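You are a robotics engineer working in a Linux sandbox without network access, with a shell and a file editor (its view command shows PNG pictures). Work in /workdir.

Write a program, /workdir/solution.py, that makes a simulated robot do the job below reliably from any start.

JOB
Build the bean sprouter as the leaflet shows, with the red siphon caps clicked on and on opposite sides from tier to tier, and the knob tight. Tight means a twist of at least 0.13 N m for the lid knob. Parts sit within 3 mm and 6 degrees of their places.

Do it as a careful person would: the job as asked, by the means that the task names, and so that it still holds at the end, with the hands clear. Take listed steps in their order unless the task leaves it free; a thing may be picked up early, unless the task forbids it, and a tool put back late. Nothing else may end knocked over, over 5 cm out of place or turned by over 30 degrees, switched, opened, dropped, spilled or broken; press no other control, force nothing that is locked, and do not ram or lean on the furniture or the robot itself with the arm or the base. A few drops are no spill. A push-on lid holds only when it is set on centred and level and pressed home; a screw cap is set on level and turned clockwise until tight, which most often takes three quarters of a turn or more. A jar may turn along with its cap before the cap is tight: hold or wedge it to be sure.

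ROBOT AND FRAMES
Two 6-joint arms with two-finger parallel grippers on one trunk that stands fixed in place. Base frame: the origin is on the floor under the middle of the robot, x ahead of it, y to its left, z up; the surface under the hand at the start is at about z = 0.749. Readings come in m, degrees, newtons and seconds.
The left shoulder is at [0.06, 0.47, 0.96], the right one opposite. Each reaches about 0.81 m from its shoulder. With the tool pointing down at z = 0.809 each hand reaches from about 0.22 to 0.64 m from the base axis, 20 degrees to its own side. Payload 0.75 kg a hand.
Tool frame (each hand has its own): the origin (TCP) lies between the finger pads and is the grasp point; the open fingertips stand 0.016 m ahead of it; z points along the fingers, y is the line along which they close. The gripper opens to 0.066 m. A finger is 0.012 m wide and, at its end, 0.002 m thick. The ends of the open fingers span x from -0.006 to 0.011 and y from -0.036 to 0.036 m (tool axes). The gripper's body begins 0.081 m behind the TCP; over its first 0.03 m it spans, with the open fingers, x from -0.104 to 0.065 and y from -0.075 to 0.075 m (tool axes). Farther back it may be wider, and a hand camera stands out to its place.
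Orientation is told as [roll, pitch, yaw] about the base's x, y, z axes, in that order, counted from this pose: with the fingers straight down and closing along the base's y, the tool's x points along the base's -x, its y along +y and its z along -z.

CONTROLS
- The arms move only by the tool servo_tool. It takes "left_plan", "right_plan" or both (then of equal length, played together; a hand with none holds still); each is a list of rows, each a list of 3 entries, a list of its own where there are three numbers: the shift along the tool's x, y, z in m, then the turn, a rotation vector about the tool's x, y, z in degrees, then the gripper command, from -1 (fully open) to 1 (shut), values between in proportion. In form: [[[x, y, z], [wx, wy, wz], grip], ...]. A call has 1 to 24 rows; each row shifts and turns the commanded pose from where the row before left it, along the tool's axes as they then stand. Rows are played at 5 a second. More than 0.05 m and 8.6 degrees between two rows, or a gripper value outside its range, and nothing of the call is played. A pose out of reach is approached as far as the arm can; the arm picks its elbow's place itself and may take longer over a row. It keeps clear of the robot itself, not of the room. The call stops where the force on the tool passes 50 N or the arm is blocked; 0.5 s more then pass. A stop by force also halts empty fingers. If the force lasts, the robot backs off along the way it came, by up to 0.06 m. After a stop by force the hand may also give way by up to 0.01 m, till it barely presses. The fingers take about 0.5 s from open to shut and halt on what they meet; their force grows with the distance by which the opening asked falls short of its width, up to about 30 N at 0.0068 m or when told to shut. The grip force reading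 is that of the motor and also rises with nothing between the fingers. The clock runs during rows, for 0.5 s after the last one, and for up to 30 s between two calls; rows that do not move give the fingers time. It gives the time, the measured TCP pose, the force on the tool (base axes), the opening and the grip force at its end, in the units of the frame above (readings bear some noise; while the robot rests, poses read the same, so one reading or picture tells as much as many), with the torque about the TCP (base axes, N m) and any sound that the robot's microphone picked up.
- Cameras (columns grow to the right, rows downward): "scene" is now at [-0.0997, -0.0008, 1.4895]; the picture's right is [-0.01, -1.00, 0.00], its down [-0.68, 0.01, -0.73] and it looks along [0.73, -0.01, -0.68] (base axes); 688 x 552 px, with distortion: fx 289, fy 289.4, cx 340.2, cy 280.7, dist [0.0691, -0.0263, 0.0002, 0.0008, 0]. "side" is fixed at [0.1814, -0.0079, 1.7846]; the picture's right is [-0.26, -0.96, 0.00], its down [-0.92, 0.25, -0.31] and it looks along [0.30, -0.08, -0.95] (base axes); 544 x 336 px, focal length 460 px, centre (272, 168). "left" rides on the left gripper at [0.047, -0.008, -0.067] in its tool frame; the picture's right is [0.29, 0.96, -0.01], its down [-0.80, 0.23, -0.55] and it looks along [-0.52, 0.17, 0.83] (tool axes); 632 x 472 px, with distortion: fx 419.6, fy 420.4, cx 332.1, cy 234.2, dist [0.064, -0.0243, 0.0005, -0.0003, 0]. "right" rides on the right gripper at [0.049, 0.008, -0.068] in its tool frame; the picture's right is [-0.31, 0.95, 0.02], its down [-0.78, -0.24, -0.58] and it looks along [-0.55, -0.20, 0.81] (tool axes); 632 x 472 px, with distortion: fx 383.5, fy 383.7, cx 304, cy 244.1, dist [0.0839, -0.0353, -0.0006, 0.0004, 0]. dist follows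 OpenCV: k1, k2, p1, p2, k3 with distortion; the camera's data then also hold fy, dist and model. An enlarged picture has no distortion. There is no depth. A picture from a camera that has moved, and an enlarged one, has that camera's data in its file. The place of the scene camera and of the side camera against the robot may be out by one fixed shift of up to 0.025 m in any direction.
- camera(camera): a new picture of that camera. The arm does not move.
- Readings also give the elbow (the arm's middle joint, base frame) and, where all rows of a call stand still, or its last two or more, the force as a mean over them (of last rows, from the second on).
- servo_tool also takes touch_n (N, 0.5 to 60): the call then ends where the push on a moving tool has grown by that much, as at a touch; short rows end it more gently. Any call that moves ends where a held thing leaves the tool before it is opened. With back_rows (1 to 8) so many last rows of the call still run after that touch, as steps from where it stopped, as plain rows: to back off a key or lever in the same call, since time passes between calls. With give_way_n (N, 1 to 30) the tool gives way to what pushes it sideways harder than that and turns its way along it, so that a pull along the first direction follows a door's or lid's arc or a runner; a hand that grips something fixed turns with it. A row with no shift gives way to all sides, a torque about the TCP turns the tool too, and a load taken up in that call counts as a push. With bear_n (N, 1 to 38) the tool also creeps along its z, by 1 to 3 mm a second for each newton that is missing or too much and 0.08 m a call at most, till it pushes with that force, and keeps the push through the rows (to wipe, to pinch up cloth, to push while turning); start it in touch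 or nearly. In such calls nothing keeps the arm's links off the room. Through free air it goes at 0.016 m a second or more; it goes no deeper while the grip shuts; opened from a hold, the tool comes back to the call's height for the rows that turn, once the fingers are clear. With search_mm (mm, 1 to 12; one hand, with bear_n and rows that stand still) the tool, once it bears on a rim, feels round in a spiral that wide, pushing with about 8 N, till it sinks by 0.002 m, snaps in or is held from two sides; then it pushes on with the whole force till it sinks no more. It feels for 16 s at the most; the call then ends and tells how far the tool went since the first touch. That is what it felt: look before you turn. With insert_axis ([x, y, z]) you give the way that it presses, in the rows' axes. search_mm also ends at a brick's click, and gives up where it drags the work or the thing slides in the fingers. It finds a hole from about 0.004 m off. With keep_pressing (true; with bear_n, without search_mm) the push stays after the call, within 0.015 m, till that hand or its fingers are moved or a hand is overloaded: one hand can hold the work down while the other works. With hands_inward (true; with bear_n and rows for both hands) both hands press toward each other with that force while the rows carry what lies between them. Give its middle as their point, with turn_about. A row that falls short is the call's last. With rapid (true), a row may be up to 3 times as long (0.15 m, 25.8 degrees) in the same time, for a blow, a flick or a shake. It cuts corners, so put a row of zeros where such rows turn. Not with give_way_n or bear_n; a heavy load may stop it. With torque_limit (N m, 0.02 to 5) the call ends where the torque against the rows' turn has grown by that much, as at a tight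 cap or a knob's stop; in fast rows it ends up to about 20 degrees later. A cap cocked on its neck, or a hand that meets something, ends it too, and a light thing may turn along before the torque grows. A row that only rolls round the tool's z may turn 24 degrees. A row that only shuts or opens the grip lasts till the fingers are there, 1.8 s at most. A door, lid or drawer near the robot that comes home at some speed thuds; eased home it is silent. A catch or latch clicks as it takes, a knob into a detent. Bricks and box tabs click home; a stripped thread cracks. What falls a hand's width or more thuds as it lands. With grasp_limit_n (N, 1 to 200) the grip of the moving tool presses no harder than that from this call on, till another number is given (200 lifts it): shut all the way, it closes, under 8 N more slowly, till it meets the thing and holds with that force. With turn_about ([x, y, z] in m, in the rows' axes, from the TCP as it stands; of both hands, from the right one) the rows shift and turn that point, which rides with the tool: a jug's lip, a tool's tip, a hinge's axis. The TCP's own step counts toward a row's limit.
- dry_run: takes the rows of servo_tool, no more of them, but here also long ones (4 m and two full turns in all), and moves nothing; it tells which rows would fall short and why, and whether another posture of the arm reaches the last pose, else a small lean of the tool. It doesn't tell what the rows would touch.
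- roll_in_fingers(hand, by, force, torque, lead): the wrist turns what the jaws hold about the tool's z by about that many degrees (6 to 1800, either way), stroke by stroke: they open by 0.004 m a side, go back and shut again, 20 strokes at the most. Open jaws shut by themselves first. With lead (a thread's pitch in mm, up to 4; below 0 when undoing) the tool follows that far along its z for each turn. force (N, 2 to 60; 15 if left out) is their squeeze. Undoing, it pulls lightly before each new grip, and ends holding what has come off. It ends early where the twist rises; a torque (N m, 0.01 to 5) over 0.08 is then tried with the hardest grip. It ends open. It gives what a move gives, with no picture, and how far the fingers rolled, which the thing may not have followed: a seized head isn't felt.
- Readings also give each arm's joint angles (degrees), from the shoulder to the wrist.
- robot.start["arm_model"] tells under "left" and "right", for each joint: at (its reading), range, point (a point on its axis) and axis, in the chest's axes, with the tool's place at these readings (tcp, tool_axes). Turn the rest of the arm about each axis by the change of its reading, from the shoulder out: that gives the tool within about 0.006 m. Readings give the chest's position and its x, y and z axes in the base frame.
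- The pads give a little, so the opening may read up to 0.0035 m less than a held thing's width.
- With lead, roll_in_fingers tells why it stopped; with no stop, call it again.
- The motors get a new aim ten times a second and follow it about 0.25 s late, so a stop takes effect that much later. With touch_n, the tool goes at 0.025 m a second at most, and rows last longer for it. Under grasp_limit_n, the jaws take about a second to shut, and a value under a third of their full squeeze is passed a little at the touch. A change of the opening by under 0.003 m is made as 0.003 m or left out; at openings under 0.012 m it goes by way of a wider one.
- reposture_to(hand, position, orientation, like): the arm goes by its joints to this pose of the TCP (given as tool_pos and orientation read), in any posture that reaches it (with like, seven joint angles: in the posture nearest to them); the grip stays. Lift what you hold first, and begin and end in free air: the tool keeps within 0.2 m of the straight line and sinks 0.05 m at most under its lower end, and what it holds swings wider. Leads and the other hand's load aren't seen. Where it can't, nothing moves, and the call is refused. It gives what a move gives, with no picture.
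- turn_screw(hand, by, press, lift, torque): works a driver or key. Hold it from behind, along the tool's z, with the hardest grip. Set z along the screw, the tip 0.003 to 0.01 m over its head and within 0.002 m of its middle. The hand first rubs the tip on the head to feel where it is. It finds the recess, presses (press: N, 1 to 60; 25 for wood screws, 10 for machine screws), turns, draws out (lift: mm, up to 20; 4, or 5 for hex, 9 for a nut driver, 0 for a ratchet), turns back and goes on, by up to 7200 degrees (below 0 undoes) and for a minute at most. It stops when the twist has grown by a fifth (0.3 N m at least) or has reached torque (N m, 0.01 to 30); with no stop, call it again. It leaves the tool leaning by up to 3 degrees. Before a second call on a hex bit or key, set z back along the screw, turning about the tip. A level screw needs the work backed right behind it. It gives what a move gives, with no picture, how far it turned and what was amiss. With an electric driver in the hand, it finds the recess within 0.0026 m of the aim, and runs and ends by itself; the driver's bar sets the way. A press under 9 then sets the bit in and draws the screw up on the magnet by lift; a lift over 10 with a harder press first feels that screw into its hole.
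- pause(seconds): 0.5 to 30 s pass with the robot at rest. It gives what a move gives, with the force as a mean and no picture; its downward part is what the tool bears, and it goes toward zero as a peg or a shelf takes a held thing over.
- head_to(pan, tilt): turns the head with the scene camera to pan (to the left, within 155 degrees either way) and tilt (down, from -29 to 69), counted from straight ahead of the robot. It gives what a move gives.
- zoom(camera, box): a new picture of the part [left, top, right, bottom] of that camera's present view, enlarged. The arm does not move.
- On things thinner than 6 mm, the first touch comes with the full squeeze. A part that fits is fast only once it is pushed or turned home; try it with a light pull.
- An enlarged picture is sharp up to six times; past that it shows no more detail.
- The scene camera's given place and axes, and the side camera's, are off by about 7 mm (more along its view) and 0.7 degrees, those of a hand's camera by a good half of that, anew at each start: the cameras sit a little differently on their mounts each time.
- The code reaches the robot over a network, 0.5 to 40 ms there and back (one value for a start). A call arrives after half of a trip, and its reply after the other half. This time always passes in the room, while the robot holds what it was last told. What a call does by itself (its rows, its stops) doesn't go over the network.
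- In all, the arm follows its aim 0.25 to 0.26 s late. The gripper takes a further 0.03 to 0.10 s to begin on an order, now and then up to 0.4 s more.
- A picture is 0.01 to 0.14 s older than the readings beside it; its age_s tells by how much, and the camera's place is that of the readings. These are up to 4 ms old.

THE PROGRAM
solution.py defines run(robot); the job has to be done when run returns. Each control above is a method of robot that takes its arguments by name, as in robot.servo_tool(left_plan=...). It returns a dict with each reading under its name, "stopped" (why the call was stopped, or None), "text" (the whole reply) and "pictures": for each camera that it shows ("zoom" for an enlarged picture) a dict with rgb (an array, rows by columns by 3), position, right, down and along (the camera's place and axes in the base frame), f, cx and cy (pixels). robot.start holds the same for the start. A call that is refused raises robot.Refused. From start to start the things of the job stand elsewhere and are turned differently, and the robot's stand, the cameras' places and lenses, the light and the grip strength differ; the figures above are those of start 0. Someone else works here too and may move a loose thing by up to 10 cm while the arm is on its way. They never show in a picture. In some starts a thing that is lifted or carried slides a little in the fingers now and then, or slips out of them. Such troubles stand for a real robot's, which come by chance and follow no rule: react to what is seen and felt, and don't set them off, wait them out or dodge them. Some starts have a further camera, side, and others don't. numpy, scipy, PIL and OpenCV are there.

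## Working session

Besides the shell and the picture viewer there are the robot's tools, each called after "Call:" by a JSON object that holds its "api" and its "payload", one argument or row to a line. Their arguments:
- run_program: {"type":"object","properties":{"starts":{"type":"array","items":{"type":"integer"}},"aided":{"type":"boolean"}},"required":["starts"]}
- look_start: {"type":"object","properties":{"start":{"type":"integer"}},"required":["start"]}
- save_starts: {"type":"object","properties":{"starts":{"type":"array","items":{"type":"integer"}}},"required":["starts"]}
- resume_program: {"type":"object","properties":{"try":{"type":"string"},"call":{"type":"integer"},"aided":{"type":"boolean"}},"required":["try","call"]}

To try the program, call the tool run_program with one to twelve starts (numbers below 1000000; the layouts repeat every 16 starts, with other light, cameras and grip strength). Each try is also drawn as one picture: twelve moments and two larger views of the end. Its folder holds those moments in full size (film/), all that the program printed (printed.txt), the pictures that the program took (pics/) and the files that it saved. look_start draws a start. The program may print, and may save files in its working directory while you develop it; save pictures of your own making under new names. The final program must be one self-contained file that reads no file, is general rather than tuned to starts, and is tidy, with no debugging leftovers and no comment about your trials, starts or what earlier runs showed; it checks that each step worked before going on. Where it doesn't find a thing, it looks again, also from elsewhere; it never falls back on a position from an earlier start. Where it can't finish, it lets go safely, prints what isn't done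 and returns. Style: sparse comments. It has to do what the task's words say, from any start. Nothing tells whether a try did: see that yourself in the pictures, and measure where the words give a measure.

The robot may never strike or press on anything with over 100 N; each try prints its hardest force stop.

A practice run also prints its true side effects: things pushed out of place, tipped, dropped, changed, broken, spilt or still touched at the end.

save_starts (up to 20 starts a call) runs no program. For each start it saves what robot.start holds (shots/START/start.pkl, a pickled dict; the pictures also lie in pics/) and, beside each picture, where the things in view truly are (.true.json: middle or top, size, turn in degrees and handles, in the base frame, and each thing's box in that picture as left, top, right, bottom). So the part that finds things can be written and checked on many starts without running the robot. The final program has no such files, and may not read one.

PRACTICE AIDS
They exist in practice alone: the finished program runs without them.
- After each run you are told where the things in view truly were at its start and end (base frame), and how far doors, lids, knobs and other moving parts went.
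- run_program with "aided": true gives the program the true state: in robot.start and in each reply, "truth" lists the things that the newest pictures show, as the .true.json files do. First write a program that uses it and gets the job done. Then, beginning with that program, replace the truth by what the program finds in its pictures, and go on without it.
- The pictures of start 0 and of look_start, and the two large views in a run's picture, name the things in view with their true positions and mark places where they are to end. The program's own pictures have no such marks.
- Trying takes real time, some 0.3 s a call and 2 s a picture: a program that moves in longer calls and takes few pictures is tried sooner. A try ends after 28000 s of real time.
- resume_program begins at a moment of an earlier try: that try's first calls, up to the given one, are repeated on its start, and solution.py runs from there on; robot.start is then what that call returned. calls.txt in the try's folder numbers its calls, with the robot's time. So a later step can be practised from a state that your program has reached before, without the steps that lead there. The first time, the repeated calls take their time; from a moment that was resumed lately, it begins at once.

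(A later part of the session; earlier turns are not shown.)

```bash
cd /workdir && cat src/s1_maths.py src/s2_vision.py
```

```text
"""Builds the bean sprouter. Lengths are in mm, angles in radians, poses are 4x4 matrices."""
import itertools

import cv2
import numpy as np
from numpy.linalg import inv, norm
from scipy.spatial.transform import Rotation

DEG = np.pi / 180
QUARTER = np.pi / 2
UP = np.array([0.0, 0.0, 1.0])
DOWN = np.diag([-1.0, 1.0, -1.0, 1.0])


# ---------------------------------------------------------------- poses (all take batches)

def vector(*parts):
    return np.stack(np.broadcast_arrays(*parts), -1).astype(float)


def unit(v):
    return v / np.maximum(norm(v, axis=-1, keepdims=True), 1e-12)


def frame(p, R):
    T = np.zeros(np.broadcast_shapes(np.shape(p)[:-1], np.shape(R)[:-2]) + (4, 4))
    T[..., :3, :3], T[..., :3, 3], T[..., 3, 3] = R, p, 1
    return T


def shift(x=0, y=0, z=0):
    return frame(vector(x, y, z), np.eye(3))


def turn(x=0, y=0, z=0):
    return frame(np.zeros(3), Rotation.from_rotvec(vector(x, y, z)).as_matrix())


def nudge(T, d):
    """T shifted by d[:3] and turned about its own origin by d[3:], both in the outer axes."""
    return frame(T[..., :3, 3] + d[..., :3], Rotation.from_rotvec(d[..., 3:]).as_matrix() @ T[..., :3, :3])


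def gap(A, B):
    """The nudge that takes B to A."""
    R = A[..., :3, :3] @ np.swapaxes(B[..., :3, :3], -1, -2)
    return np.concatenate([A[..., :3, 3] - B[..., :3, 3], Rotation.from_matrix(R).as_rotvec()], -1)


def moved(T, points):
    return points @ np.swapaxes(T[..., :3, :3], -1, -2) + T[..., None, :3, 3]


def scaled(T, factor):
    return frame(T[..., :3, 3] * np.asarray(factor)[..., None], T[..., :3, :3])


def spread(across, along, tilt, yaw):
    return np.array([across, across, along, tilt * DEG, tilt * DEG, yaw * DEG])


SIZE, TABLE, TRAY_BOARD, FITTINGS_BOARD = range(4)


class Belief:
    """Iterated Kalman filter over every unknown: calibration, size, heights and poses."""

    def __init__(self):
        self.x, self.P = np.array([1.0, 749, 770, 770]), np.diag([0.045, 1, 1, 1]) ** 2
        self.P[TABLE:, TABLE:] += 8 ** 2
        self.commit()

    def commit(self):
        self.prior, self.pending = (self.x.copy(), self.P.copy()), []

    def add(self, sigma):
        block = slice(len(self.x), len(self.x) + len(sigma))
        self.x, self.P = np.pad(self.x, (0, len(sigma))), np.pad(self.P, (0, len(sigma)))
        self.loosen(block, sigma)
        return block

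    def loosen(self, block, sigma):
        self.P[block, block] += np.diag(np.square(sigma))
        self.commit()

    def reset(self, block, sigma):
        self.x[block] = self.P[block] = self.P[:, block] = 0
        self.loosen(block, sigma)

    def probes(self):
        return self.x + 1e-5 * np.eye(len(self.x) + 1, len(self.x), -1)

    def predict(self, pose_of):
        T = pose_of(self.probes())
        J = gap(T[1:], T[0]) * 1e5
        return T[0], J.T @ self.P @ J

    def update(self, residual):
        """All uncommitted measurements are weighed anew, so a wrong one can be outvoted."""
        self.pending.append(residual)
        x0, P0 = self.prior
        stiffness = inv(P0)
        for tolerance in (400, 60, 20):
            H, g = stiffness.copy(), stiffness @ (self.x - x0)
            for measure in self.pending:
                r = measure(self.probes())
                J = (r[1:] - r[0]) * 1e5
                fresh = measure is residual and tolerance == 400
                weight = 1 if fresh else 1 / (1 + r[0] @ r[0] / tolerance)
                H += weight * J @ J.T
                g += weight * J @ r[0]
            self.P = inv(H)
            self.x = self.x - self.P @ g


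# ---------------------------------------------------------------- outlines in pictures

def contour(half, radius, per_side, per_corner):
    """Points and outward normals round a square with rounded corners."""
    core = half - radius
    along = (np.arange(per_side) + 0.5) / max(per_side, 1) * 2 - 1
    centres = core * np.r_[1 + 1j * along, np.full(per_corner, 1 + 1j)]
    outward = np.r_[np.ones(per_side), 1j ** ((np.arange(per_corner) + 0.5) / per_corner)]
    centres, outward = [np.outer(1j ** np.arange(4), z).ravel() for z in (centres, outward)]
    return [vector(z.real, z.imag, 0) for z in (centres + radius * outward, outward)]


def prism(half, radius, *section):
    points, normals = contour(half, radius, 0, 8)
    return np.concatenate([points - inset * normals + z * UP for inset, z in section])


def cuboid(x, y, z):
    return np.array(list(itertools.product(x, y, z)), float)


class Ring:
    """A thin rim. Its outline is a set of points with the outward direction at each."""

    def __init__(self, tint, half, radius, *section):
        points, normals = contour(half, radius, 16, 2)
        self.tint, self.tangent = tint, np.cross(UP, normals)
        self.points = np.stack([points - inset * normals + z * UP for inset, z in section], 1)

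    def outline(self, eye):
        side = unit(np.cross(self.points.mean(1) - eye, self.tangent))
        offset = np.einsum('nkc,nc->nk', self.points, side)
        i = np.arange(len(offset))
        return np.r_[self.points[i, offset.argmax(1)], self.points[i, offset.argmin(1)]], np.r_[side, -side]


class Solid:
    """A convex body."""

    def __init__(self, tint, points, count=100):
        self.tint, self.points, self.count = tint, points, count

    def outline(self, eye):
        middle = self.points.mean(0)
        axes = np.linalg.svd([middle - eye])[2]
        rays = (self.points - eye) @ axes.T
        flat = rays[:, 1:] / np.maximum(np.abs(rays[:, :1]), 1)
        a = cv2.convexHull(np.float32(1000 * flat), returnPoints=False)[:, 0]
        b = np.roll(a, -1)
        run = np.r_[0, np.cumsum(norm(flat[b] - flat[a], axis=1))]
        at = (np.arange(self.count) + 0.5) / self.count * run[-1]
        i = np.searchsorted(run, at) - 1
        edge = (self.points[b] - self.points[a])[i]
        points = self.points[a[i]] + edge * ((at - run[i]) / np.diff(run)[i])[:, None]
        side = unit(np.cross(points - eye, edge))
        return points, side * np.sign(np.sum(side * (points - middle), 1, keepdims=True))


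TINTS = {
    'green': lambda r, g, b: g - np.maximum(r, b),
    'blue': lambda r, g, b: b - (r + g) / 2,
    'red': lambda r, g, b: r - (g + b) / 2,
    'white': lambda r, g, b: np.minimum(np.minimum(r, g), b),
    'black': lambda r, g, b: 110 - np.maximum(np.maximum(r, g), b),
}
DIRECTIONS = 12


def grey_gain(picture):
    pixels = picture['rgb'][::4, ::4].reshape(-1, 3) + 1.0
    pixels = pixels[(pixels.min(1) > 50) & (pixels.min(1) > 0.6 * pixels.max(1))]
    return np.float32(1 / np.median(pixels / pixels.mean(1, keepdims=True), axis=0))


def direction_bin(x, y):
    return np.round(np.arctan2(y, x) * DIRECTIONS / (2 * np.pi)).astype(int) % DIRECTIONS


class View:
    """An undistorted, colour-balanced picture; `clear` marks the pixels that nothing hides."""

    def __init__(self, picture, gain):
        rgb = np.ascontiguousarray(picture['rgb'])
        self.size = rgb.shape[1::-1]
        self.f = np.array([picture['f'], picture.get('fy', picture['f'])])
        self.c = np.array([picture['cx'], picture['cy']]) - 0.5
        self.K = np.array([[self.f[0], 0, self.c[0]], [0, self.f[1], self.c[1]], [0, 0, 1]])
        axes = Rotation.from_matrix(np.c_[picture['right'], picture['down'], picture['along']])
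        self.stated = frame(1000 * np.array(picture['position']), axes.as_matrix())
        valid = np.ones(rgb.shape[:2], np.uint8)
        if picture.get('dist') is not None:
            maps = cv2.initUndistortRectifyMap(self.K, np.float64(picture['dist']), None, self.K, self.size, cv2.CV_32FC1)
            rgb = cv2.remap(rgb, *maps, cv2.INTER_LINEAR, borderMode=cv2.BORDER_REPLICATE)
            valid = cv2.remap(valid, *maps, cv2.INTER_NEAREST)
        self.clear = self.valid = cv2.erode(valid, np.ones((7, 7)), borderType=cv2.BORDER_CONSTANT, borderValue=0)
        self.rgb = cv2.GaussianBlur(np.float32(rgb), (0, 0), 0.8) * gain
        self.tints = {name: np.maximum(of(*cv2.split(self.rgb)), 0) for name, of in TINTS.items()}
        self.distance_maps = {}

    def pixel(self, points):
        return points[..., :2] / np.maximum(points[..., 2:], 1) * self.f + self.c

    def index(self, pixels):
        return tuple(np.clip(pixels[..., i] + 0.5, 0, self.size[i] - 1).astype(np.intp) for i in (1, 0))

    def paint(self, mask, points, value, margin=0):
        if points[:, 2].max() > 10:
            hull = cv2.convexHull(np.int32(np.clip(self.pixel(points) + 0.5, -20000, 20000)))
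            cv2.fillConvexPoly(mask, hull, value)
            cv2.polylines(mask, [hull], True, value, 1 + 2 * margin)
        return mask

    def hide(self, bodies):
        self.clear = self.valid.copy()
        for points in bodies:
            self.paint(self.clear, points, 0, 3)

    def sample(self, tint, pixels):
        return cv2.remap(self.tints[tint], np.float32(pixels), None, cv2.INTER_LINEAR, borderMode=cv2.BORDER_REPLICATE)

    def distances(self, tint):
        """Per direction, the distance to the nearest edge where the tint falls off that way."""
        if tint not in self.distance_maps:
            level = cv2.GaussianBlur(self.tints[tint], (0, 0), 0.7)
            scale = -125 / (cv2.dilate(level, np.ones((7, 7))) + 25)
            dx, dy = [np.int16(cv2.Sobel(level, -1, *order) * scale) for order in ((1, 0), (0, 1))]
            edge = cv2.Canny(dx, dy, 30, 55, L2gradient=True) > 0
            bins = np.full(edge.shape, -DIRECTIONS, np.int8)
            bins[edge] = direction_bin(dx[edge], dy[edge])
            maps = []
            for k in range(DIRECTIONS):
                empty = (bins != k) & (bins != (k + 1) % DIRECTIONS) & (bins != (k - 1) % DIRECTIONS)
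                maps.append(np.uint8(np.minimum(cv2.distanceTransform(np.uint8(empty), cv2.DIST_L2, 3) + 0.5, 255)))
            self.distance_maps[tint] = np.array(maps)
        return self.distance_maps[tint]

    def trace(self, shape, M):
        points, side = shape.outline(inv(M)[:3, 3])
        return points, unit((side @ M[:3, :3].T)[:, :2])

    def likeness(self, shapes, M, poses, tolerance):
        """How well the outlines, as they appear at pose M, meet edges at each of the poses."""
        cameras = np.ascontiguousarray(np.moveaxis(self.K @ poses[:, :3], 1, 0), np.float32)
        worth = np.float32(1 / (1 + (np.arange(256) / tolerance) ** 2))
        scores = []
        for shape in shapes:
            points, normals = [a[::2] for a in self.trace(shape, M)]
            u, v, depth = cameras @ np.float32(np.c_[points, np.ones(len(points))].T)
            columns, rows = [np.int32(np.clip(a / np.maximum(depth, 1) + 0.5, 0, n - 1)) for a, n in zip((u, v), self.size)]
            at = rows * self.size[0] + columns
            away = self.distances(shape.tint).take(at + direction_bin(*normals.T) * self.clear.size)
            scores.append(np.where(self.clear.take(at), worth.take(away), np.float32(0.35)))
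        return np.concatenate(scores, 1).mean(1)

    def edges(self, shapes, M, reach):
        """For the visible outline points: offset to the edge, whether one was found, derivative by pose."""
        found = []
        for shape in shapes:
            points, normals = self.trace(shape, M)
            points = moved(M, points)
            pixels = self.pixel(points)
            steps = np.arange(-reach - 2, reach + 3)
            line = np.clip(pixels, -99, 9999)[:, None] + steps[:, None] * normals[:, None]
            beside = (normals[:, ::-1] * [-1, 1])[:, None]
            profile = np.mean([self.sample(shape.tint, line + k * beside) for k in (-1.5, 0, 1.5)], 0)
            fall = (profile[:, :-2] - profile[:, 2:]) / (2 * (profile.max(1, keepdims=True) + 25))
            peak = (fall[:, 1:-1] >= fall[:, :-2]) & (fall[:, 1:-1] > np.maximum(fall[:, 2:], 0.025))
            k = np.argmax(peak * fall[:, 1:-1] * np.exp(-(steps[2:-2] / reach) ** 2), 1)
            a, b, c = [fall[np.arange(len(k)), k + j] for j in range(3)]
            offset = steps[2:-2][k] + np.clip(0.5 * (a - c) / np.minimum(a - 2 * b + c, -1e-6), -1, 1)
            push = np.c_[normals * self.f, -np.sum(normals * (pixels - self.c), 1)] / np.maximum(points[:, 2:], 1)
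            J = np.c_[push, np.cross(points - M[:3, 3], push)]
            found.append(np.c_[offset, peak.any(1), J, self.clear[self.index(pixels)] * (points[:, 2] > 15)])
        found = np.concatenate(found)
        shown = found[found[:, -1] > 0]
        return shown[:, 0], shown[:, 1] > 0, shown[:, 2:8], len(shown) / len(found)


class Match:
    """Outlines fitted to a view, from a pose M in camera axes that has covariance S."""

    def __init__(self, view, shapes, M, S, seed=0):
        self.pose, self.quality, self.surprise = M, 0.0, 0.0
        root = np.linalg.cholesky(S + np.diag(spread(0.01, 0.01, 0.01, 0.01) ** 2))
        _, _, J, self.shown = view.edges(shapes, M, 2)
        if len(J) < 8:
            return
        blur = np.sqrt(np.mean(np.sum((J @ root) ** 2, 1)))
        pool, width, random = np.zeros((1, 6)), 1.4, np.random.default_rng(seed)
        while width * blur > 0.8:
            trials = np.r_[pool, pool[random.integers(len(pool), size=1500)] + width * random.normal(size=(1500, 6))]
            score = view.likeness(shapes, nudge(M, root @ pool[0]), nudge(M, trials @ root.T), 1 + 0.2 * width * blur)
            pool = trials[np.argsort(0.003 * np.sum(trials ** 2, 1) - score)[:25]]
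            width *= 0.6
        z = pool[0]
        for reach in (5, 4, 3, 3, 2, 2):
            offset, found, J, _ = view.edges(shapes, nudge(M, root @ z), reach)
            weight = found / (1 + (offset / (0.4 * reach)) ** 2) ** 2
            A = J @ root
            z = z + np.linalg.solve(A.T * weight @ A + np.eye(6), A.T * weight @ offset - z)
        self.pose, self.surprise = nudge(M, root @ z), norm(z)
        offset, found, J, self.shown = view.edges(shapes, self.pose, 2)
        good = found & (np.abs(offset) < 1.2)
        self.offset, self.J = offset[good], J[good]
        self.quality = good.mean() if good.sum() >= 8 else 0.0

    def residual(self, pose_of, slack):
        """The match as a measurement; `slack` spans pose errors that the filter does not model."""
        swell = np.hypot(0.4, 0.1 * norm(self.J[:, :3], axis=1, keepdims=True))
        common = np.c_[swell, self.J @ slack]
        whiten = inv(np.linalg.cholesky(np.eye(len(common)) + common @ common.T))
        Q, R = np.linalg.qr(whiten @ self.J)
        rest = Q.T @ whiten @ self.offset
        return lambda x: gap(pose_of(x), self.pose) @ R.T - rest


def mosaic(tiles):
    """One picture from enlarged pictures that lie side by side."""
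    f = tiles[0]['f']
    spans = np.array([[np.array([0, 0]) - (t['cx'], t['cy']), np.array(t['rgb'].shape[1::-1]) - (t['cx'], t['cy'])]
                      for t in tiles]) * np.array([f / t['f'] for t in tiles])[:, None, None]
    corner = np.array([spans[:, 0, 0].min(), spans[:, 0, 1].max()])
    width, height = np.int32([spans[:, 1, 0].max(), spans[:, 1, 1].min()] - corner)
    rgb = np.zeros((height, width, 3), np.uint8)
    for tile, span in zip(tiles, spans):
        k = f / tile['f']
        warp = np.c_[k * np.eye(2), span[0] - corner + (k - 1) / 2]
        cv2.warpAffine(np.ascontiguousarray(tile['rgb']), warp, (width, height), rgb, borderMode=cv2.BORDER_TRANSPARENT)
    return dict(tiles[0], rgb=rgb, cx=-corner[0], cy=-corner[1])
```

```bash
cd /workdir && cat src/s3_parts.py src/s4_arm.py
```

```text
# ---------------------------------------------------------------- the parts, at nominal size

class Kind:
    """A sort of part. Its origin is the middle of its top (of the plate, for the lid)."""

    def __init__(self, name, count, period, body, *shapes):
        self.name, self.count, self.period, self.body, self.shapes = name, count, period * DEG, body, shapes
        self.half, self.height = body.max(0)[:2], -body[:, 2].min()
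        self.big = self.half.min() > 50
        self.level = TABLE if name == 'basin' else TRAY_BOARD if self.big else FITTINGS_BOARD


def plain(name, count, period, tint, body):
    return Kind(name, count, period, body, Solid(tint, body))


def vessel(depth):
    return prism(55, 8, (0, 0), (0, -depth), (3.8, -depth - 6))


TIER = 36
SLOT = -11
SPOUT = np.array([28.0, 0.0, -23.0])
STUD = prism(4, 4, (0, 11), (0, 20), (1, 21))
BASIN = plain('basin', 1, 90, 'green', vessel(42))
TANK = Kind('water tank', 1, 90, vessel(TIER), Solid('blue', prism(55, 8, (0, 0), (0, -35.6))))
TRAY = Kind('seed tray', 3, 90, vessel(TIER), Ring('green', 55, 8, (0, 0), (3, 0), (0, -3), (3, -3)))
LID = Kind('lid', 1, 90, vessel(4), Solid('green', prism(54.8, 7.6, (0, 0), (0, -2.8))), Solid('white', STUD, 30))
CAP = plain('siphon cap', 4, 1, 'red', prism(9, 9, (1.6, 0), (0, -1.6), (0.2, -20)))
KNOB = plain('lid knob', 1, 1, 'white', prism(14.8, 14.8, (0.8, 0), (0, -0.8), (0, -20)))
DIVIDER = plain('divider', 3, 180, 'white', cuboid((-1.5, 1.5), (-51.2, 51.2), (-26, 0)))
KINDS = (TRAY, TANK, BASIN, LID, CAP, KNOB, DIVIDER)


class Trouble(Exception):
    pass


class Spot:
    """A place on a level surface, whose height is entry `level` of the filter."""

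    def __init__(self, level, x, y):
        self.level, self.x, self.y = level, x, y

    def pose(self, x):
        return shift(self.x, self.y, x[..., self.level])


class Thing:
    """A part, at `rest` on its `base`: a spot, another part or a hand."""

    def __init__(self, belief, kind):
        self.belief, self.kind = belief, kind
        self.block = belief.add(np.ones(6))
        self.base = self.rest = None
        self.votes = np.zeros(4)

    def put(self, base, rest, sigma):
        self.base, self.rest = base, rest
        self.belief.reset(self.block, sigma)

    def hand_to(self, base, sigma):
        x = self.belief.x
        self.put(base, scaled(inv(base.pose(x)) @ self.pose(), 1 / x[SIZE]), sigma)

    def loosen(self, sigma):
        self.belief.loosen(self.block, sigma)

    def local(self, x=None):
        x = self.belief.x if x is None else x
        return scaled(nudge(self.rest, x[..., self.block]), x[..., SIZE])

    def pose(self, x=None):
        x = self.belief.x if x is None else x
        return self.base.pose(x) @ self.local(x)

    def rests_on(self, other):
        return self is other or isinstance(self.base, Thing) and self.base.rests_on(other)

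    def key(self):
        """The turn that brings x to the spout's side."""
        return turn(z=QUARTER * self.votes.argmax())

    def hull(self):
        return moved(self.pose(), self.kind.body * self.belief.x[SIZE])


# ---------------------------------------------------------------- the arms

UPPER_ARM, FOREARM, HAND = (59.6, 0, 300), 300, 199.7
JOINT_RANGE = DEG * np.array([[-175, -104, 2, -175, -105, -175], [175, 70, 178, 175, 126, 175]])
FINGER = np.r_[cuboid((-1.1, 8.75), (-0.1, 1.85), [15]), cuboid((-17, 17.7), (4.3, 21.8), [-30])]
FINGER_ROOT = np.r_[FINGER[4:], cuboid((-22, 30), (3, 26), (-45, -81))]
PALM = [cuboid((-35, 35), (-75, 75), (-81, -115)), cuboid((-104, 65), (-25, 25), (-81, -140)),
        cuboid((38, 66), (-28, 28), (-62, -85)), cuboid((-32, 32), (-32, 32), (-115, -230))]


def both_fingers(points, width):
    return [(points + [0, width / 2, 0]) * [1, side, 1] for side in (1, -1)]


def links(q):
    """Elbow, wrist and tool poses from the shoulder."""
    q = np.moveaxis(q, -1, 0)
    elbow = turn(z=q[0]) @ turn(y=q[1]) @ shift(*UPPER_ARM)
    wrist = elbow @ turn(y=q[2]) @ shift(z=FOREARM) @ turn(z=q[3])
    return elbow, wrist, wrist @ turn(y=q[4]) @ turn(z=q[5]) @ shift(z=HAND)


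def angles(T):
    """Joint angles for a tool pose from the shoulder, and how far the wrist has to reach."""
    x, y, z = np.moveaxis(T[..., :3, 3] - HAND * T[..., :3, 2], -1, 0)
    reach, upper = np.sqrt(x * x + y * y + z * z), norm(UPPER_ARM)
    d, pan, lean = np.clip(reach, 100, 600), np.arctan2(y, x), np.arctan2(np.hypot(x, y), z)
    lift = lean - np.arccos((upper ** 2 + d * d - FOREARM ** 2) / (2 * upper * d)) - np.arcsin(UPPER_ARM[0] / upper)
    slope = lean + np.arccos((FOREARM ** 2 + d * d - upper ** 2) / (2 * FOREARM * d))
    W = np.moveaxis(turn(y=-slope) @ turn(z=-pan) @ T, (-2, -1), (0, 1))
    return vector(pan, lift, slope - lift, np.arctan2(W[1, 2], W[0, 2]), np.arccos(np.clip(W[2, 2], -1, 1)),
                  np.arctan2(W[2, 1], -W[2, 0])), reach


def loads(q):
    """Gravity's lever at each joint, in m."""
    elbow, wrist, tool = links(q)
    outward = vector(np.cos(q[..., 0]), np.sin(q[..., 0]), 0)
    hand = 90 * tool[..., :3, 2]
    e, w, h = [np.sum(p * outward, -1) for p in (elbow[..., :3, 3], wrist[..., :3, 3], hand)]
    roll, pitch = [np.sum(np.cross(UP, hand) * wrist[..., :3, axis], -1) for axis in (2, 1)]
    return vector(0, 0.42 * e + 0.58 * w + 0.3 * h, w - e + 0.5 * h, roll, pitch, 0) / 1000


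def pace(cost):
    """Fractional path indices of rows that speed up and slow down gently."""
    run = np.r_[0, np.cumsum(cost + 1e-9)]
    for n in itertools.count(1):
        speed = np.minimum(np.minimum(np.arange(1, n + 1) / 3, np.arange(n, 0, -1) / 4), 1)
        if speed.sum() >= run[-1]:
            return np.interp(np.cumsum(speed) / speed.sum() * run[-1], run, np.arange(len(run)))


class Arm:
    """One arm. `q` is what the motors read, `aim` what they are told, `pose` where the tool truly is."""

    FRICTION = DEG * np.array([0.1, 1.0, 0.28, 0.08, 0.05, 0.15])
    TAKE_UP = np.array([0.7, 5, 1.5, 0.5, 0.5, 0.7])
    DROOP = DEG * np.array([0, 0.6, 0, 0, 0, 0])
    STIFFNESS = 1000 * np.array([43, 265, 227, 78, 37, 10.4])

    def __init__(self, robot, belief, name):
        self.robot, self.belief, self.name = robot, belief, name
        self.side = 1 if name == 'left' else -1
        self.shoulder = shift(60, 470 * self.side, 960)
        self.offset = belief.add(DEG * np.array([1.5, 1.5, 1.5, 2.5, 2.5, 2.5]))
        self.sag = belief.add(DEG * np.array([0.01, 3, 2, 6, 5, 0.01]))
        self.tip = belief.add(spread(0.7, 0.7, 0.2, 0.2))
        self.mount = belief.add(spread(3.2, 3.5, 0.3, 0.3))
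        self.read(robot.start)
        self.bracket = inv(self.stated) @ View(robot.start['pictures'][name], 1).stated
        self.aim, self.lead, self.relaxed = self.q.copy(), np.zeros(6), np.zeros(6)
        self.opening, self.held = self.width, None

    def read(self, reply):
        def reading(key):
            return np.array(reply[f'{self.name}_{key}'])
        R = Rotation.from_euler('xyz', reading('orientation'), degrees=True).as_matrix()
        self.stated = frame(1000 * reading('tool_pos'), R) @ DOWN
        self.q = angles(inv(self.shoulder) @ self.stated)[0]
        self.push, self.twist, self.width = reading('force')[2], reading('torque')[2], 1000 * reading('gripper_width')
        self.reply = reply

    def pose(self, x=None, q=None):
        x, q = self.belief.x if x is None else x, self.q if q is None else q
        tool = links(q + x[..., self.offset] + x[..., self.sag] * loads(q))[2]
        return self.shoulder @ tool @ nudge(np.eye(4), x[..., self.tip])

    def lens(self, x):
        return nudge(self.bracket, x[..., self.mount])

    def bodies(self):
        return both_fingers(FINGER, self.width) + both_fingers(FINGER_ROOT, self.width) + PALM

    def solve(self, T):
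        """Motor angles for a true tool pose, and the room left to the nearest limit of the arm."""
        x = self.belief.x
        true, reach = angles(inv(self.shoulder) @ T @ inv(nudge(np.eye(4), x[self.tip])))
        q = true
        for _ in range(3):
            q = true - x[self.offset] - x[self.sag] * loads(q)
        room = np.minimum(q - JOINT_RANGE[0], JOINT_RANGE[1] - q).min(-1) / DEG
        return np.clip(q, *JOINT_RANGE), np.minimum(2 * room, np.minimum(597 - reach, reach - 150))

    def play(self, aims, speed=40, **options):
        """Sends the motors' aim along a path of joint angles, at up to `speed` mm a row."""
        aims = np.vstack([self.aim, aims])
        poses = links(aims)[2]
        steps = gap(poses[1:], poses[:-1])
        at = pace(np.maximum(norm(steps[:, :3], axis=1) / speed, norm(steps[:, 3:], axis=1) / (8 * DEG)))
        aims = np.array([np.interp(at, np.arange(len(aims)), joint) for joint in aims.T]).T
        for part in np.array_split(aims, -(-len(aims) // 24)):
            poses = links(np.vstack([self.aim, part]))[2]
            grip = float(np.clip(1 - self.opening / 33, -1, 1))
            rows = [[(d[:3] / 1000).tolist(), (d[3:] / DEG).tolist(), grip]
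                    for d in gap(inv(poses[:-1]) @ poses[1:], np.eye(4))]
            self.read(self.robot.servo_tool(**{f'{self.name}_plan': rows}, **options))
            self.aim = part[-1]
            if self.reply['stopped']:
                self.aim, self.lead = self.q.copy(), np.zeros(6)
                raise Trouble(f"the {self.name} arm was stopped: {self.reply['stopped']}")

    def leads(self, steps):
        """How far the aim has to run ahead of each joint to overcome its friction."""
        leads = []
        for step in steps:
            self.lead = np.clip(self.lead + self.TAKE_UP * step, -self.FRICTION, self.FRICTION)
            leads.append(self.lead)
        return np.array(leads)

    def follow(self, path, speed, afresh=False):
        bias = self.aim - self.q - self.lead
        if afresh:
            bias = np.linspace(bias, -self.DROOP, len(path))
        self.play(path + bias + self.leads(np.diff(np.vstack([self.q, path]), axis=0)), speed)

    def line(self, A, B):
        return self.solve(nudge(A, np.linspace(0, 1, 41)[1:, None] * gap(B, A)))[0]

    def move(self, T, speed=15):
        self.follow(self.line(self.pose(), T), speed)

    def travel(self, T, height):
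        """To T by way of the given height."""
        A = self.pose()
        up, down = [shift(z=max(height - end[2, 3], 0)) @ end for end in (A, T)]
        up, down = self.line(A, up), self.line(down, T)
        self.follow(np.r_[up, np.linspace(up[-1], down[0], 40), down], 42, afresh=True)

    def settle(self, T, tolerance, tries=6):
        """Corrects all but the height, until the tool is in line with T."""
        for _ in range(tries):
            error = gap(self.pose(), T)
            if norm(error[:2]) < tolerance and norm(error[3:] * [30, 30, 60]) < tolerance:
                break
            self.follow([self.q + 0.8 * (self.solve(shift(z=error[2]) @ T)[0] - self.q)], 40)

    def give(self, force):
        """The change of aim that makes the tool push straight down with that force."""
        heights = links(self.q + 1e-5 * np.eye(7, 6, -1))[2][:, 2, 3]
        return force * (heights[0] - heights[1:]) * 1e5 / self.STIFFNESS

    def lower(self, T, step, force, steer_to=0.0):
        """Sinks to T, or until it pushes with that force. Returns the height that is left."""
        idle, stalls, before = self.push, 0, np.inf
        for _ in range(70):
            height = self.pose()[2, 3] - T[2, 3]
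            stalls = stalls + 1 if before - height < 0.25 * min(step, height) else 0
            if stalls == 0:
                self.relaxed = self.aim - self.q
            if height < 0.5 or self.push - idle > force or 3 * stalls > force + 12:
                break
            here, below = self.solve(shift(z=[height, height - np.clip(height, 1, step)]) @ T)[0]
            if stalls > 1:
                self.play([self.aim + self.give(3)])
            else:
                self.follow([self.q + below - here + 0.7 * (here - self.q) * (height > steer_to)], 40)
            before = height
        return height

    def ease(self):
        self.play([self.q + self.relaxed])

    def grip(self, opening, **options):
        self.opening = opening
        self.play([self.aim], **options)
```

```bash
cd /workdir && cat src/s5_world.py
```

```text
# ---------------------------------------------------------------- finding and following the parts

class World:
    def __init__(self, robot):
        self.robot, self.belief = robot, Belief()
        self.gains = {name: grey_gain(picture) for name, picture in robot.start['pictures'].items()}
        self.head = self.belief.add(spread(11, 11, 0.6, 0.6))
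        self.arms = [Arm(robot, self.belief, name) for name in ('left', 'right')]
        self.things, self.overview = [], None

    @property
    def size(self):
        return self.belief.x[SIZE]

    def all(self, kind):
        return [thing for thing in self.things if thing.kind is kind]

    def hand_view(self, arm):
        view = View(self.robot.camera(camera=arm.name)['pictures'][arm.name], self.gains[arm.name])
        view.arm, view.pose = arm, lambda x, q=arm.q: arm.pose(x, q) @ arm.lens(x)
        return view

    def scene_view(self, points, focal):
        """The head camera's view, enlarged to this focal length round each of the points."""
        if self.overview is None:
            self.robot.head_to(pan=0, tilt=52)
            self.overview = View(self.robot.camera(camera='scene')['pictures']['scene'], 1)
        whole, tiles = self.overview, []
        half = np.array(whole.size) * whole.f / focal / 2
        for middle in whole.pixel(moved(inv(nudge(whole.stated, self.belief.x[self.head])), np.array(points, float))):
            middle = np.clip(middle, half, whole.size - half)
            box = np.r_[middle - half, middle + half].round().astype(int).tolist()
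            tiles.append(self.robot.zoom(camera='scene', box=box)['pictures']['zoom'])
        view = View(mosaic(tiles) if len(tiles) > 1 else tiles[0], self.gains['scene'])
        view.arm, view.pose = None, lambda x: nudge(view.stated, x[..., self.head])
        return view

    def table_view(self):
        return self.scene_view([(450, y, 780) for y in (440, -20, -480)], 1000)

    def blank(self, view, thing=None):
        """Blanks out the hands, and what stands in front of the thing."""
        eye = view.pose(self.belief.x)
        bodies = [moved(arm.pose(), body) for arm in self.arms for body in arm.bodies()[:4 if arm is view.arm else None]]
        if thing is not None:
            away = norm(thing.hull().mean(0) - eye[:3, 3])
            for other in self.things:
                hull = other.hull()
                if other.kind is not TRAY and other.base is not thing and not thing.rests_on(other):
                    bodies += [hull] if norm(hull.mean(0) - eye[:3, 3]) < away else []
        view.hide([moved(inv(eye), body) for body in bodies])

    def in_view(self, view, thing):
        return lambda x: scaled(inv(view.pose(x)) @ thing.pose(x), 1 / x[..., SIZE])

    def match(self, view, thing, tries=3):
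        self.blank(view, thing)
        expected, best = self.belief.predict(self.in_view(view, thing)), None
        for seed in range(tries):
            match = Match(view, thing.kind.shapes, *expected, seed)
            if best is None or match.quality > best.quality:
                best = match
            if best.quality > 0.85:
                break
        return best

    def accept(self, view, thing, match):
        through_arm = (view.arm is not None) != (thing.base in self.arms)
        pivot = shift(z=85) if view.arm else match.pose
        sigma = spread(0.35, 0.35, 0.15, 0.15) if through_arm else spread(0.12, 0.12, 0.08, 0.08)
        slack = gap(nudge(pivot, np.diag(sigma)) @ inv(pivot) @ match.pose, match.pose).T
        self.belief.update(match.residual(self.in_view(view, thing), slack))
        if thing.kind in (TRAY, TANK):
            thing.votes += self.spout_votes(view, thing.kind, match.pose)

    def see(self, view, thing, shown=0.25, quality=0.6):
        match = self.match(view, thing)
        found = match.shown >= shown and match.quality >= quality and match.surprise < 7
        if found:
            self.accept(view, thing, match)
        return found

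    def spout_votes(self, view, kind, M):
        """For each quarter turn, how much the picture shows a spout, and a tray's ribs, where they would be."""
        def level(tint, points):
            pixels = view.pixel(moved(M @ turn(z=QUARTER * np.arange(4)), points))
            return view.sample(tint, pixels), view.clear[view.index(pixels)].all(1)
        circle = contour(1, 1, 0, 3)[0]
        (top, _), (around, clear) = level('white', SPOUT + 2 * circle), level('white', SPOUT + 6.5 * circle)
        votes = clear * np.clip(8 * (np.median(top, 1) / (np.median(around, 1) + 1) - 1), -0.3, 1)
        if kind is TRAY:
            for side in (1, -1):
                ribs, clear = level('green', cuboid((SLOT - 3.4, SLOT + 3.4), (47.5 * side, 50 * side), (-15, -21, -27)))
                votes += clear * np.clip(np.median(ribs, 1) / 12, 0, 1)
        return votes

    def see_fingers(self, view):
        """The fingers' outline tells how the camera sits on its bracket."""
        def pose_of(x):
            return inv(view.arm.lens(x))
        view.hide([])
        shapes = [Solid('black', finger) for finger in both_fingers(FINGER, view.arm.width)]
        match = max((Match(view, shapes, *self.belief.predict(pose_of), seed) for seed in range(3)),
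                    key=lambda match: match.quality)
        if match.quality > 0.5:
            self.belief.update(match.residual(pose_of, np.diag(spread(0.15, 0.3, 0.1, 0.1))))

    def stand(self, thing, x, y, yaw, sigma):
        thing.put(Spot(thing.kind.level, x, y), shift(z=thing.kind.height) @ turn(z=yaw), sigma)

    def candidates(self, view, kind, level, tolerance):
        """Places on a level, as (x, y, yaw), where the outline of a kind meets edges; the best first."""
        eye = inv(view.pose(self.belief.x))
        step = tolerance * (1 if kind.big else 0.8)
        offsets = cuboid(np.arange(-40, 40, step), np.arange(-40, 40, step), [0])
        shifts = frame(offsets @ eye[:3, :3].T / self.size, np.eye(3))
        found = []
        for cell in cuboid(range(220, 720, 80), range(-640, 641, 80), [level + kind.height * self.size]):
            at = view.index(view.pixel(moved(eye, cell + offsets)))
            if not (view.clear[at] & ((view.tints[kind.shapes[0].tint][at] > 12) | (kind is TRAY))).any():
                continue
            for yaw in np.arange(0, kind.period, tolerance / 45):
                M = scaled(eye @ shift(*cell) @ turn(z=yaw), 1 / self.size)
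                score = view.likeness(kind.shapes, M, shifts @ M, 0.7 * tolerance * view.f[0] / max(M[2, 3], 50))
                found += [(score[i], *(cell + offsets[i])[:2], yaw) for i in np.argsort(-score)[:3 if kind.big else 30]]
        chosen = []
        for score, *place in sorted(found, reverse=True):
            if score < 0.4 or len(chosen) > 3 * kind.count + 4:
                break
            if all(norm(np.subtract(place, other)[:2]) > (20 if kind.half.max() > 50 else 10) for other in chosen):
                chosen.append(place)
        return iter(chosen)

    def looks_right(self, view, kind, M):
        """Whether the inside of a fitted outline has the colour of the kind."""
        shape, mask = kind.shapes[0], np.zeros_like(view.clear)
        for value, margin in ((1, 7), (0, 2), (2, 0)):
            view.paint(mask, moved(M, shape.points.reshape(-1, 3)), value, margin)
        around, inside = [(mask == value) & (view.clear > 0) for value in (1, 2)]
        if not (inside.any() and around.any()):
            return False
        tint = view.tints[shape.tint][inside]
        if shape.tint == 'white':
            return np.percentile(tint, 85) > 1.45 * np.percentile(view.rgb[around].max(1), 30)
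        return (np.mean(tint > 0.15 * view.rgb[inside].max(1)) > 0.6) != (kind is TRAY)

    def crowded(self, thing):
        middle = thing.pose()[None, :3, 3]
        return any((np.abs(moved(inv(other.pose()), middle)[0, :2]) < other.kind.half + 0.5 * thing.kind.half.min()).all()
                   for other in self.things if other is not thing and other.base not in self.arms)

    def spot(self, view, thing, places, doubt):
        """Stands the thing at the first of the places where it shows and no other part is."""
        for place in places:
            self.stand(thing, *place, doubt)
            if not self.crowded(thing):
                match = self.match(view, thing, 2)
                if match.shown > 0.5 and match.quality > 0.78 and self.looks_right(view, thing.kind, match.pose):
                    thing.votes = np.zeros(4)
                    self.accept(view, thing, match)
                    if not self.crowded(thing):
                        return True
        return False

    def survey(self, view):
        """Adds the parts that the view shows and that were not known yet."""
        for kind in KINDS:
            if len(self.all(kind)) < kind.count:
                self.blank(view)
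                places = self.candidates(view, kind, self.belief.x[kind.level],
                                         6 if kind is TRAY else 5 if kind.big else 3.5)
                while len(self.all(kind)) < kind.count:
                    thing = Thing(self.belief, kind)
                    if not self.spot(view, thing, places, spread(4, 1 if kind.big else 0.3, 0.15, 3)):
                        break
                    self.things.append(thing)
        return [kind.name for kind in KINDS if len(self.all(kind)) < kind.count]
```

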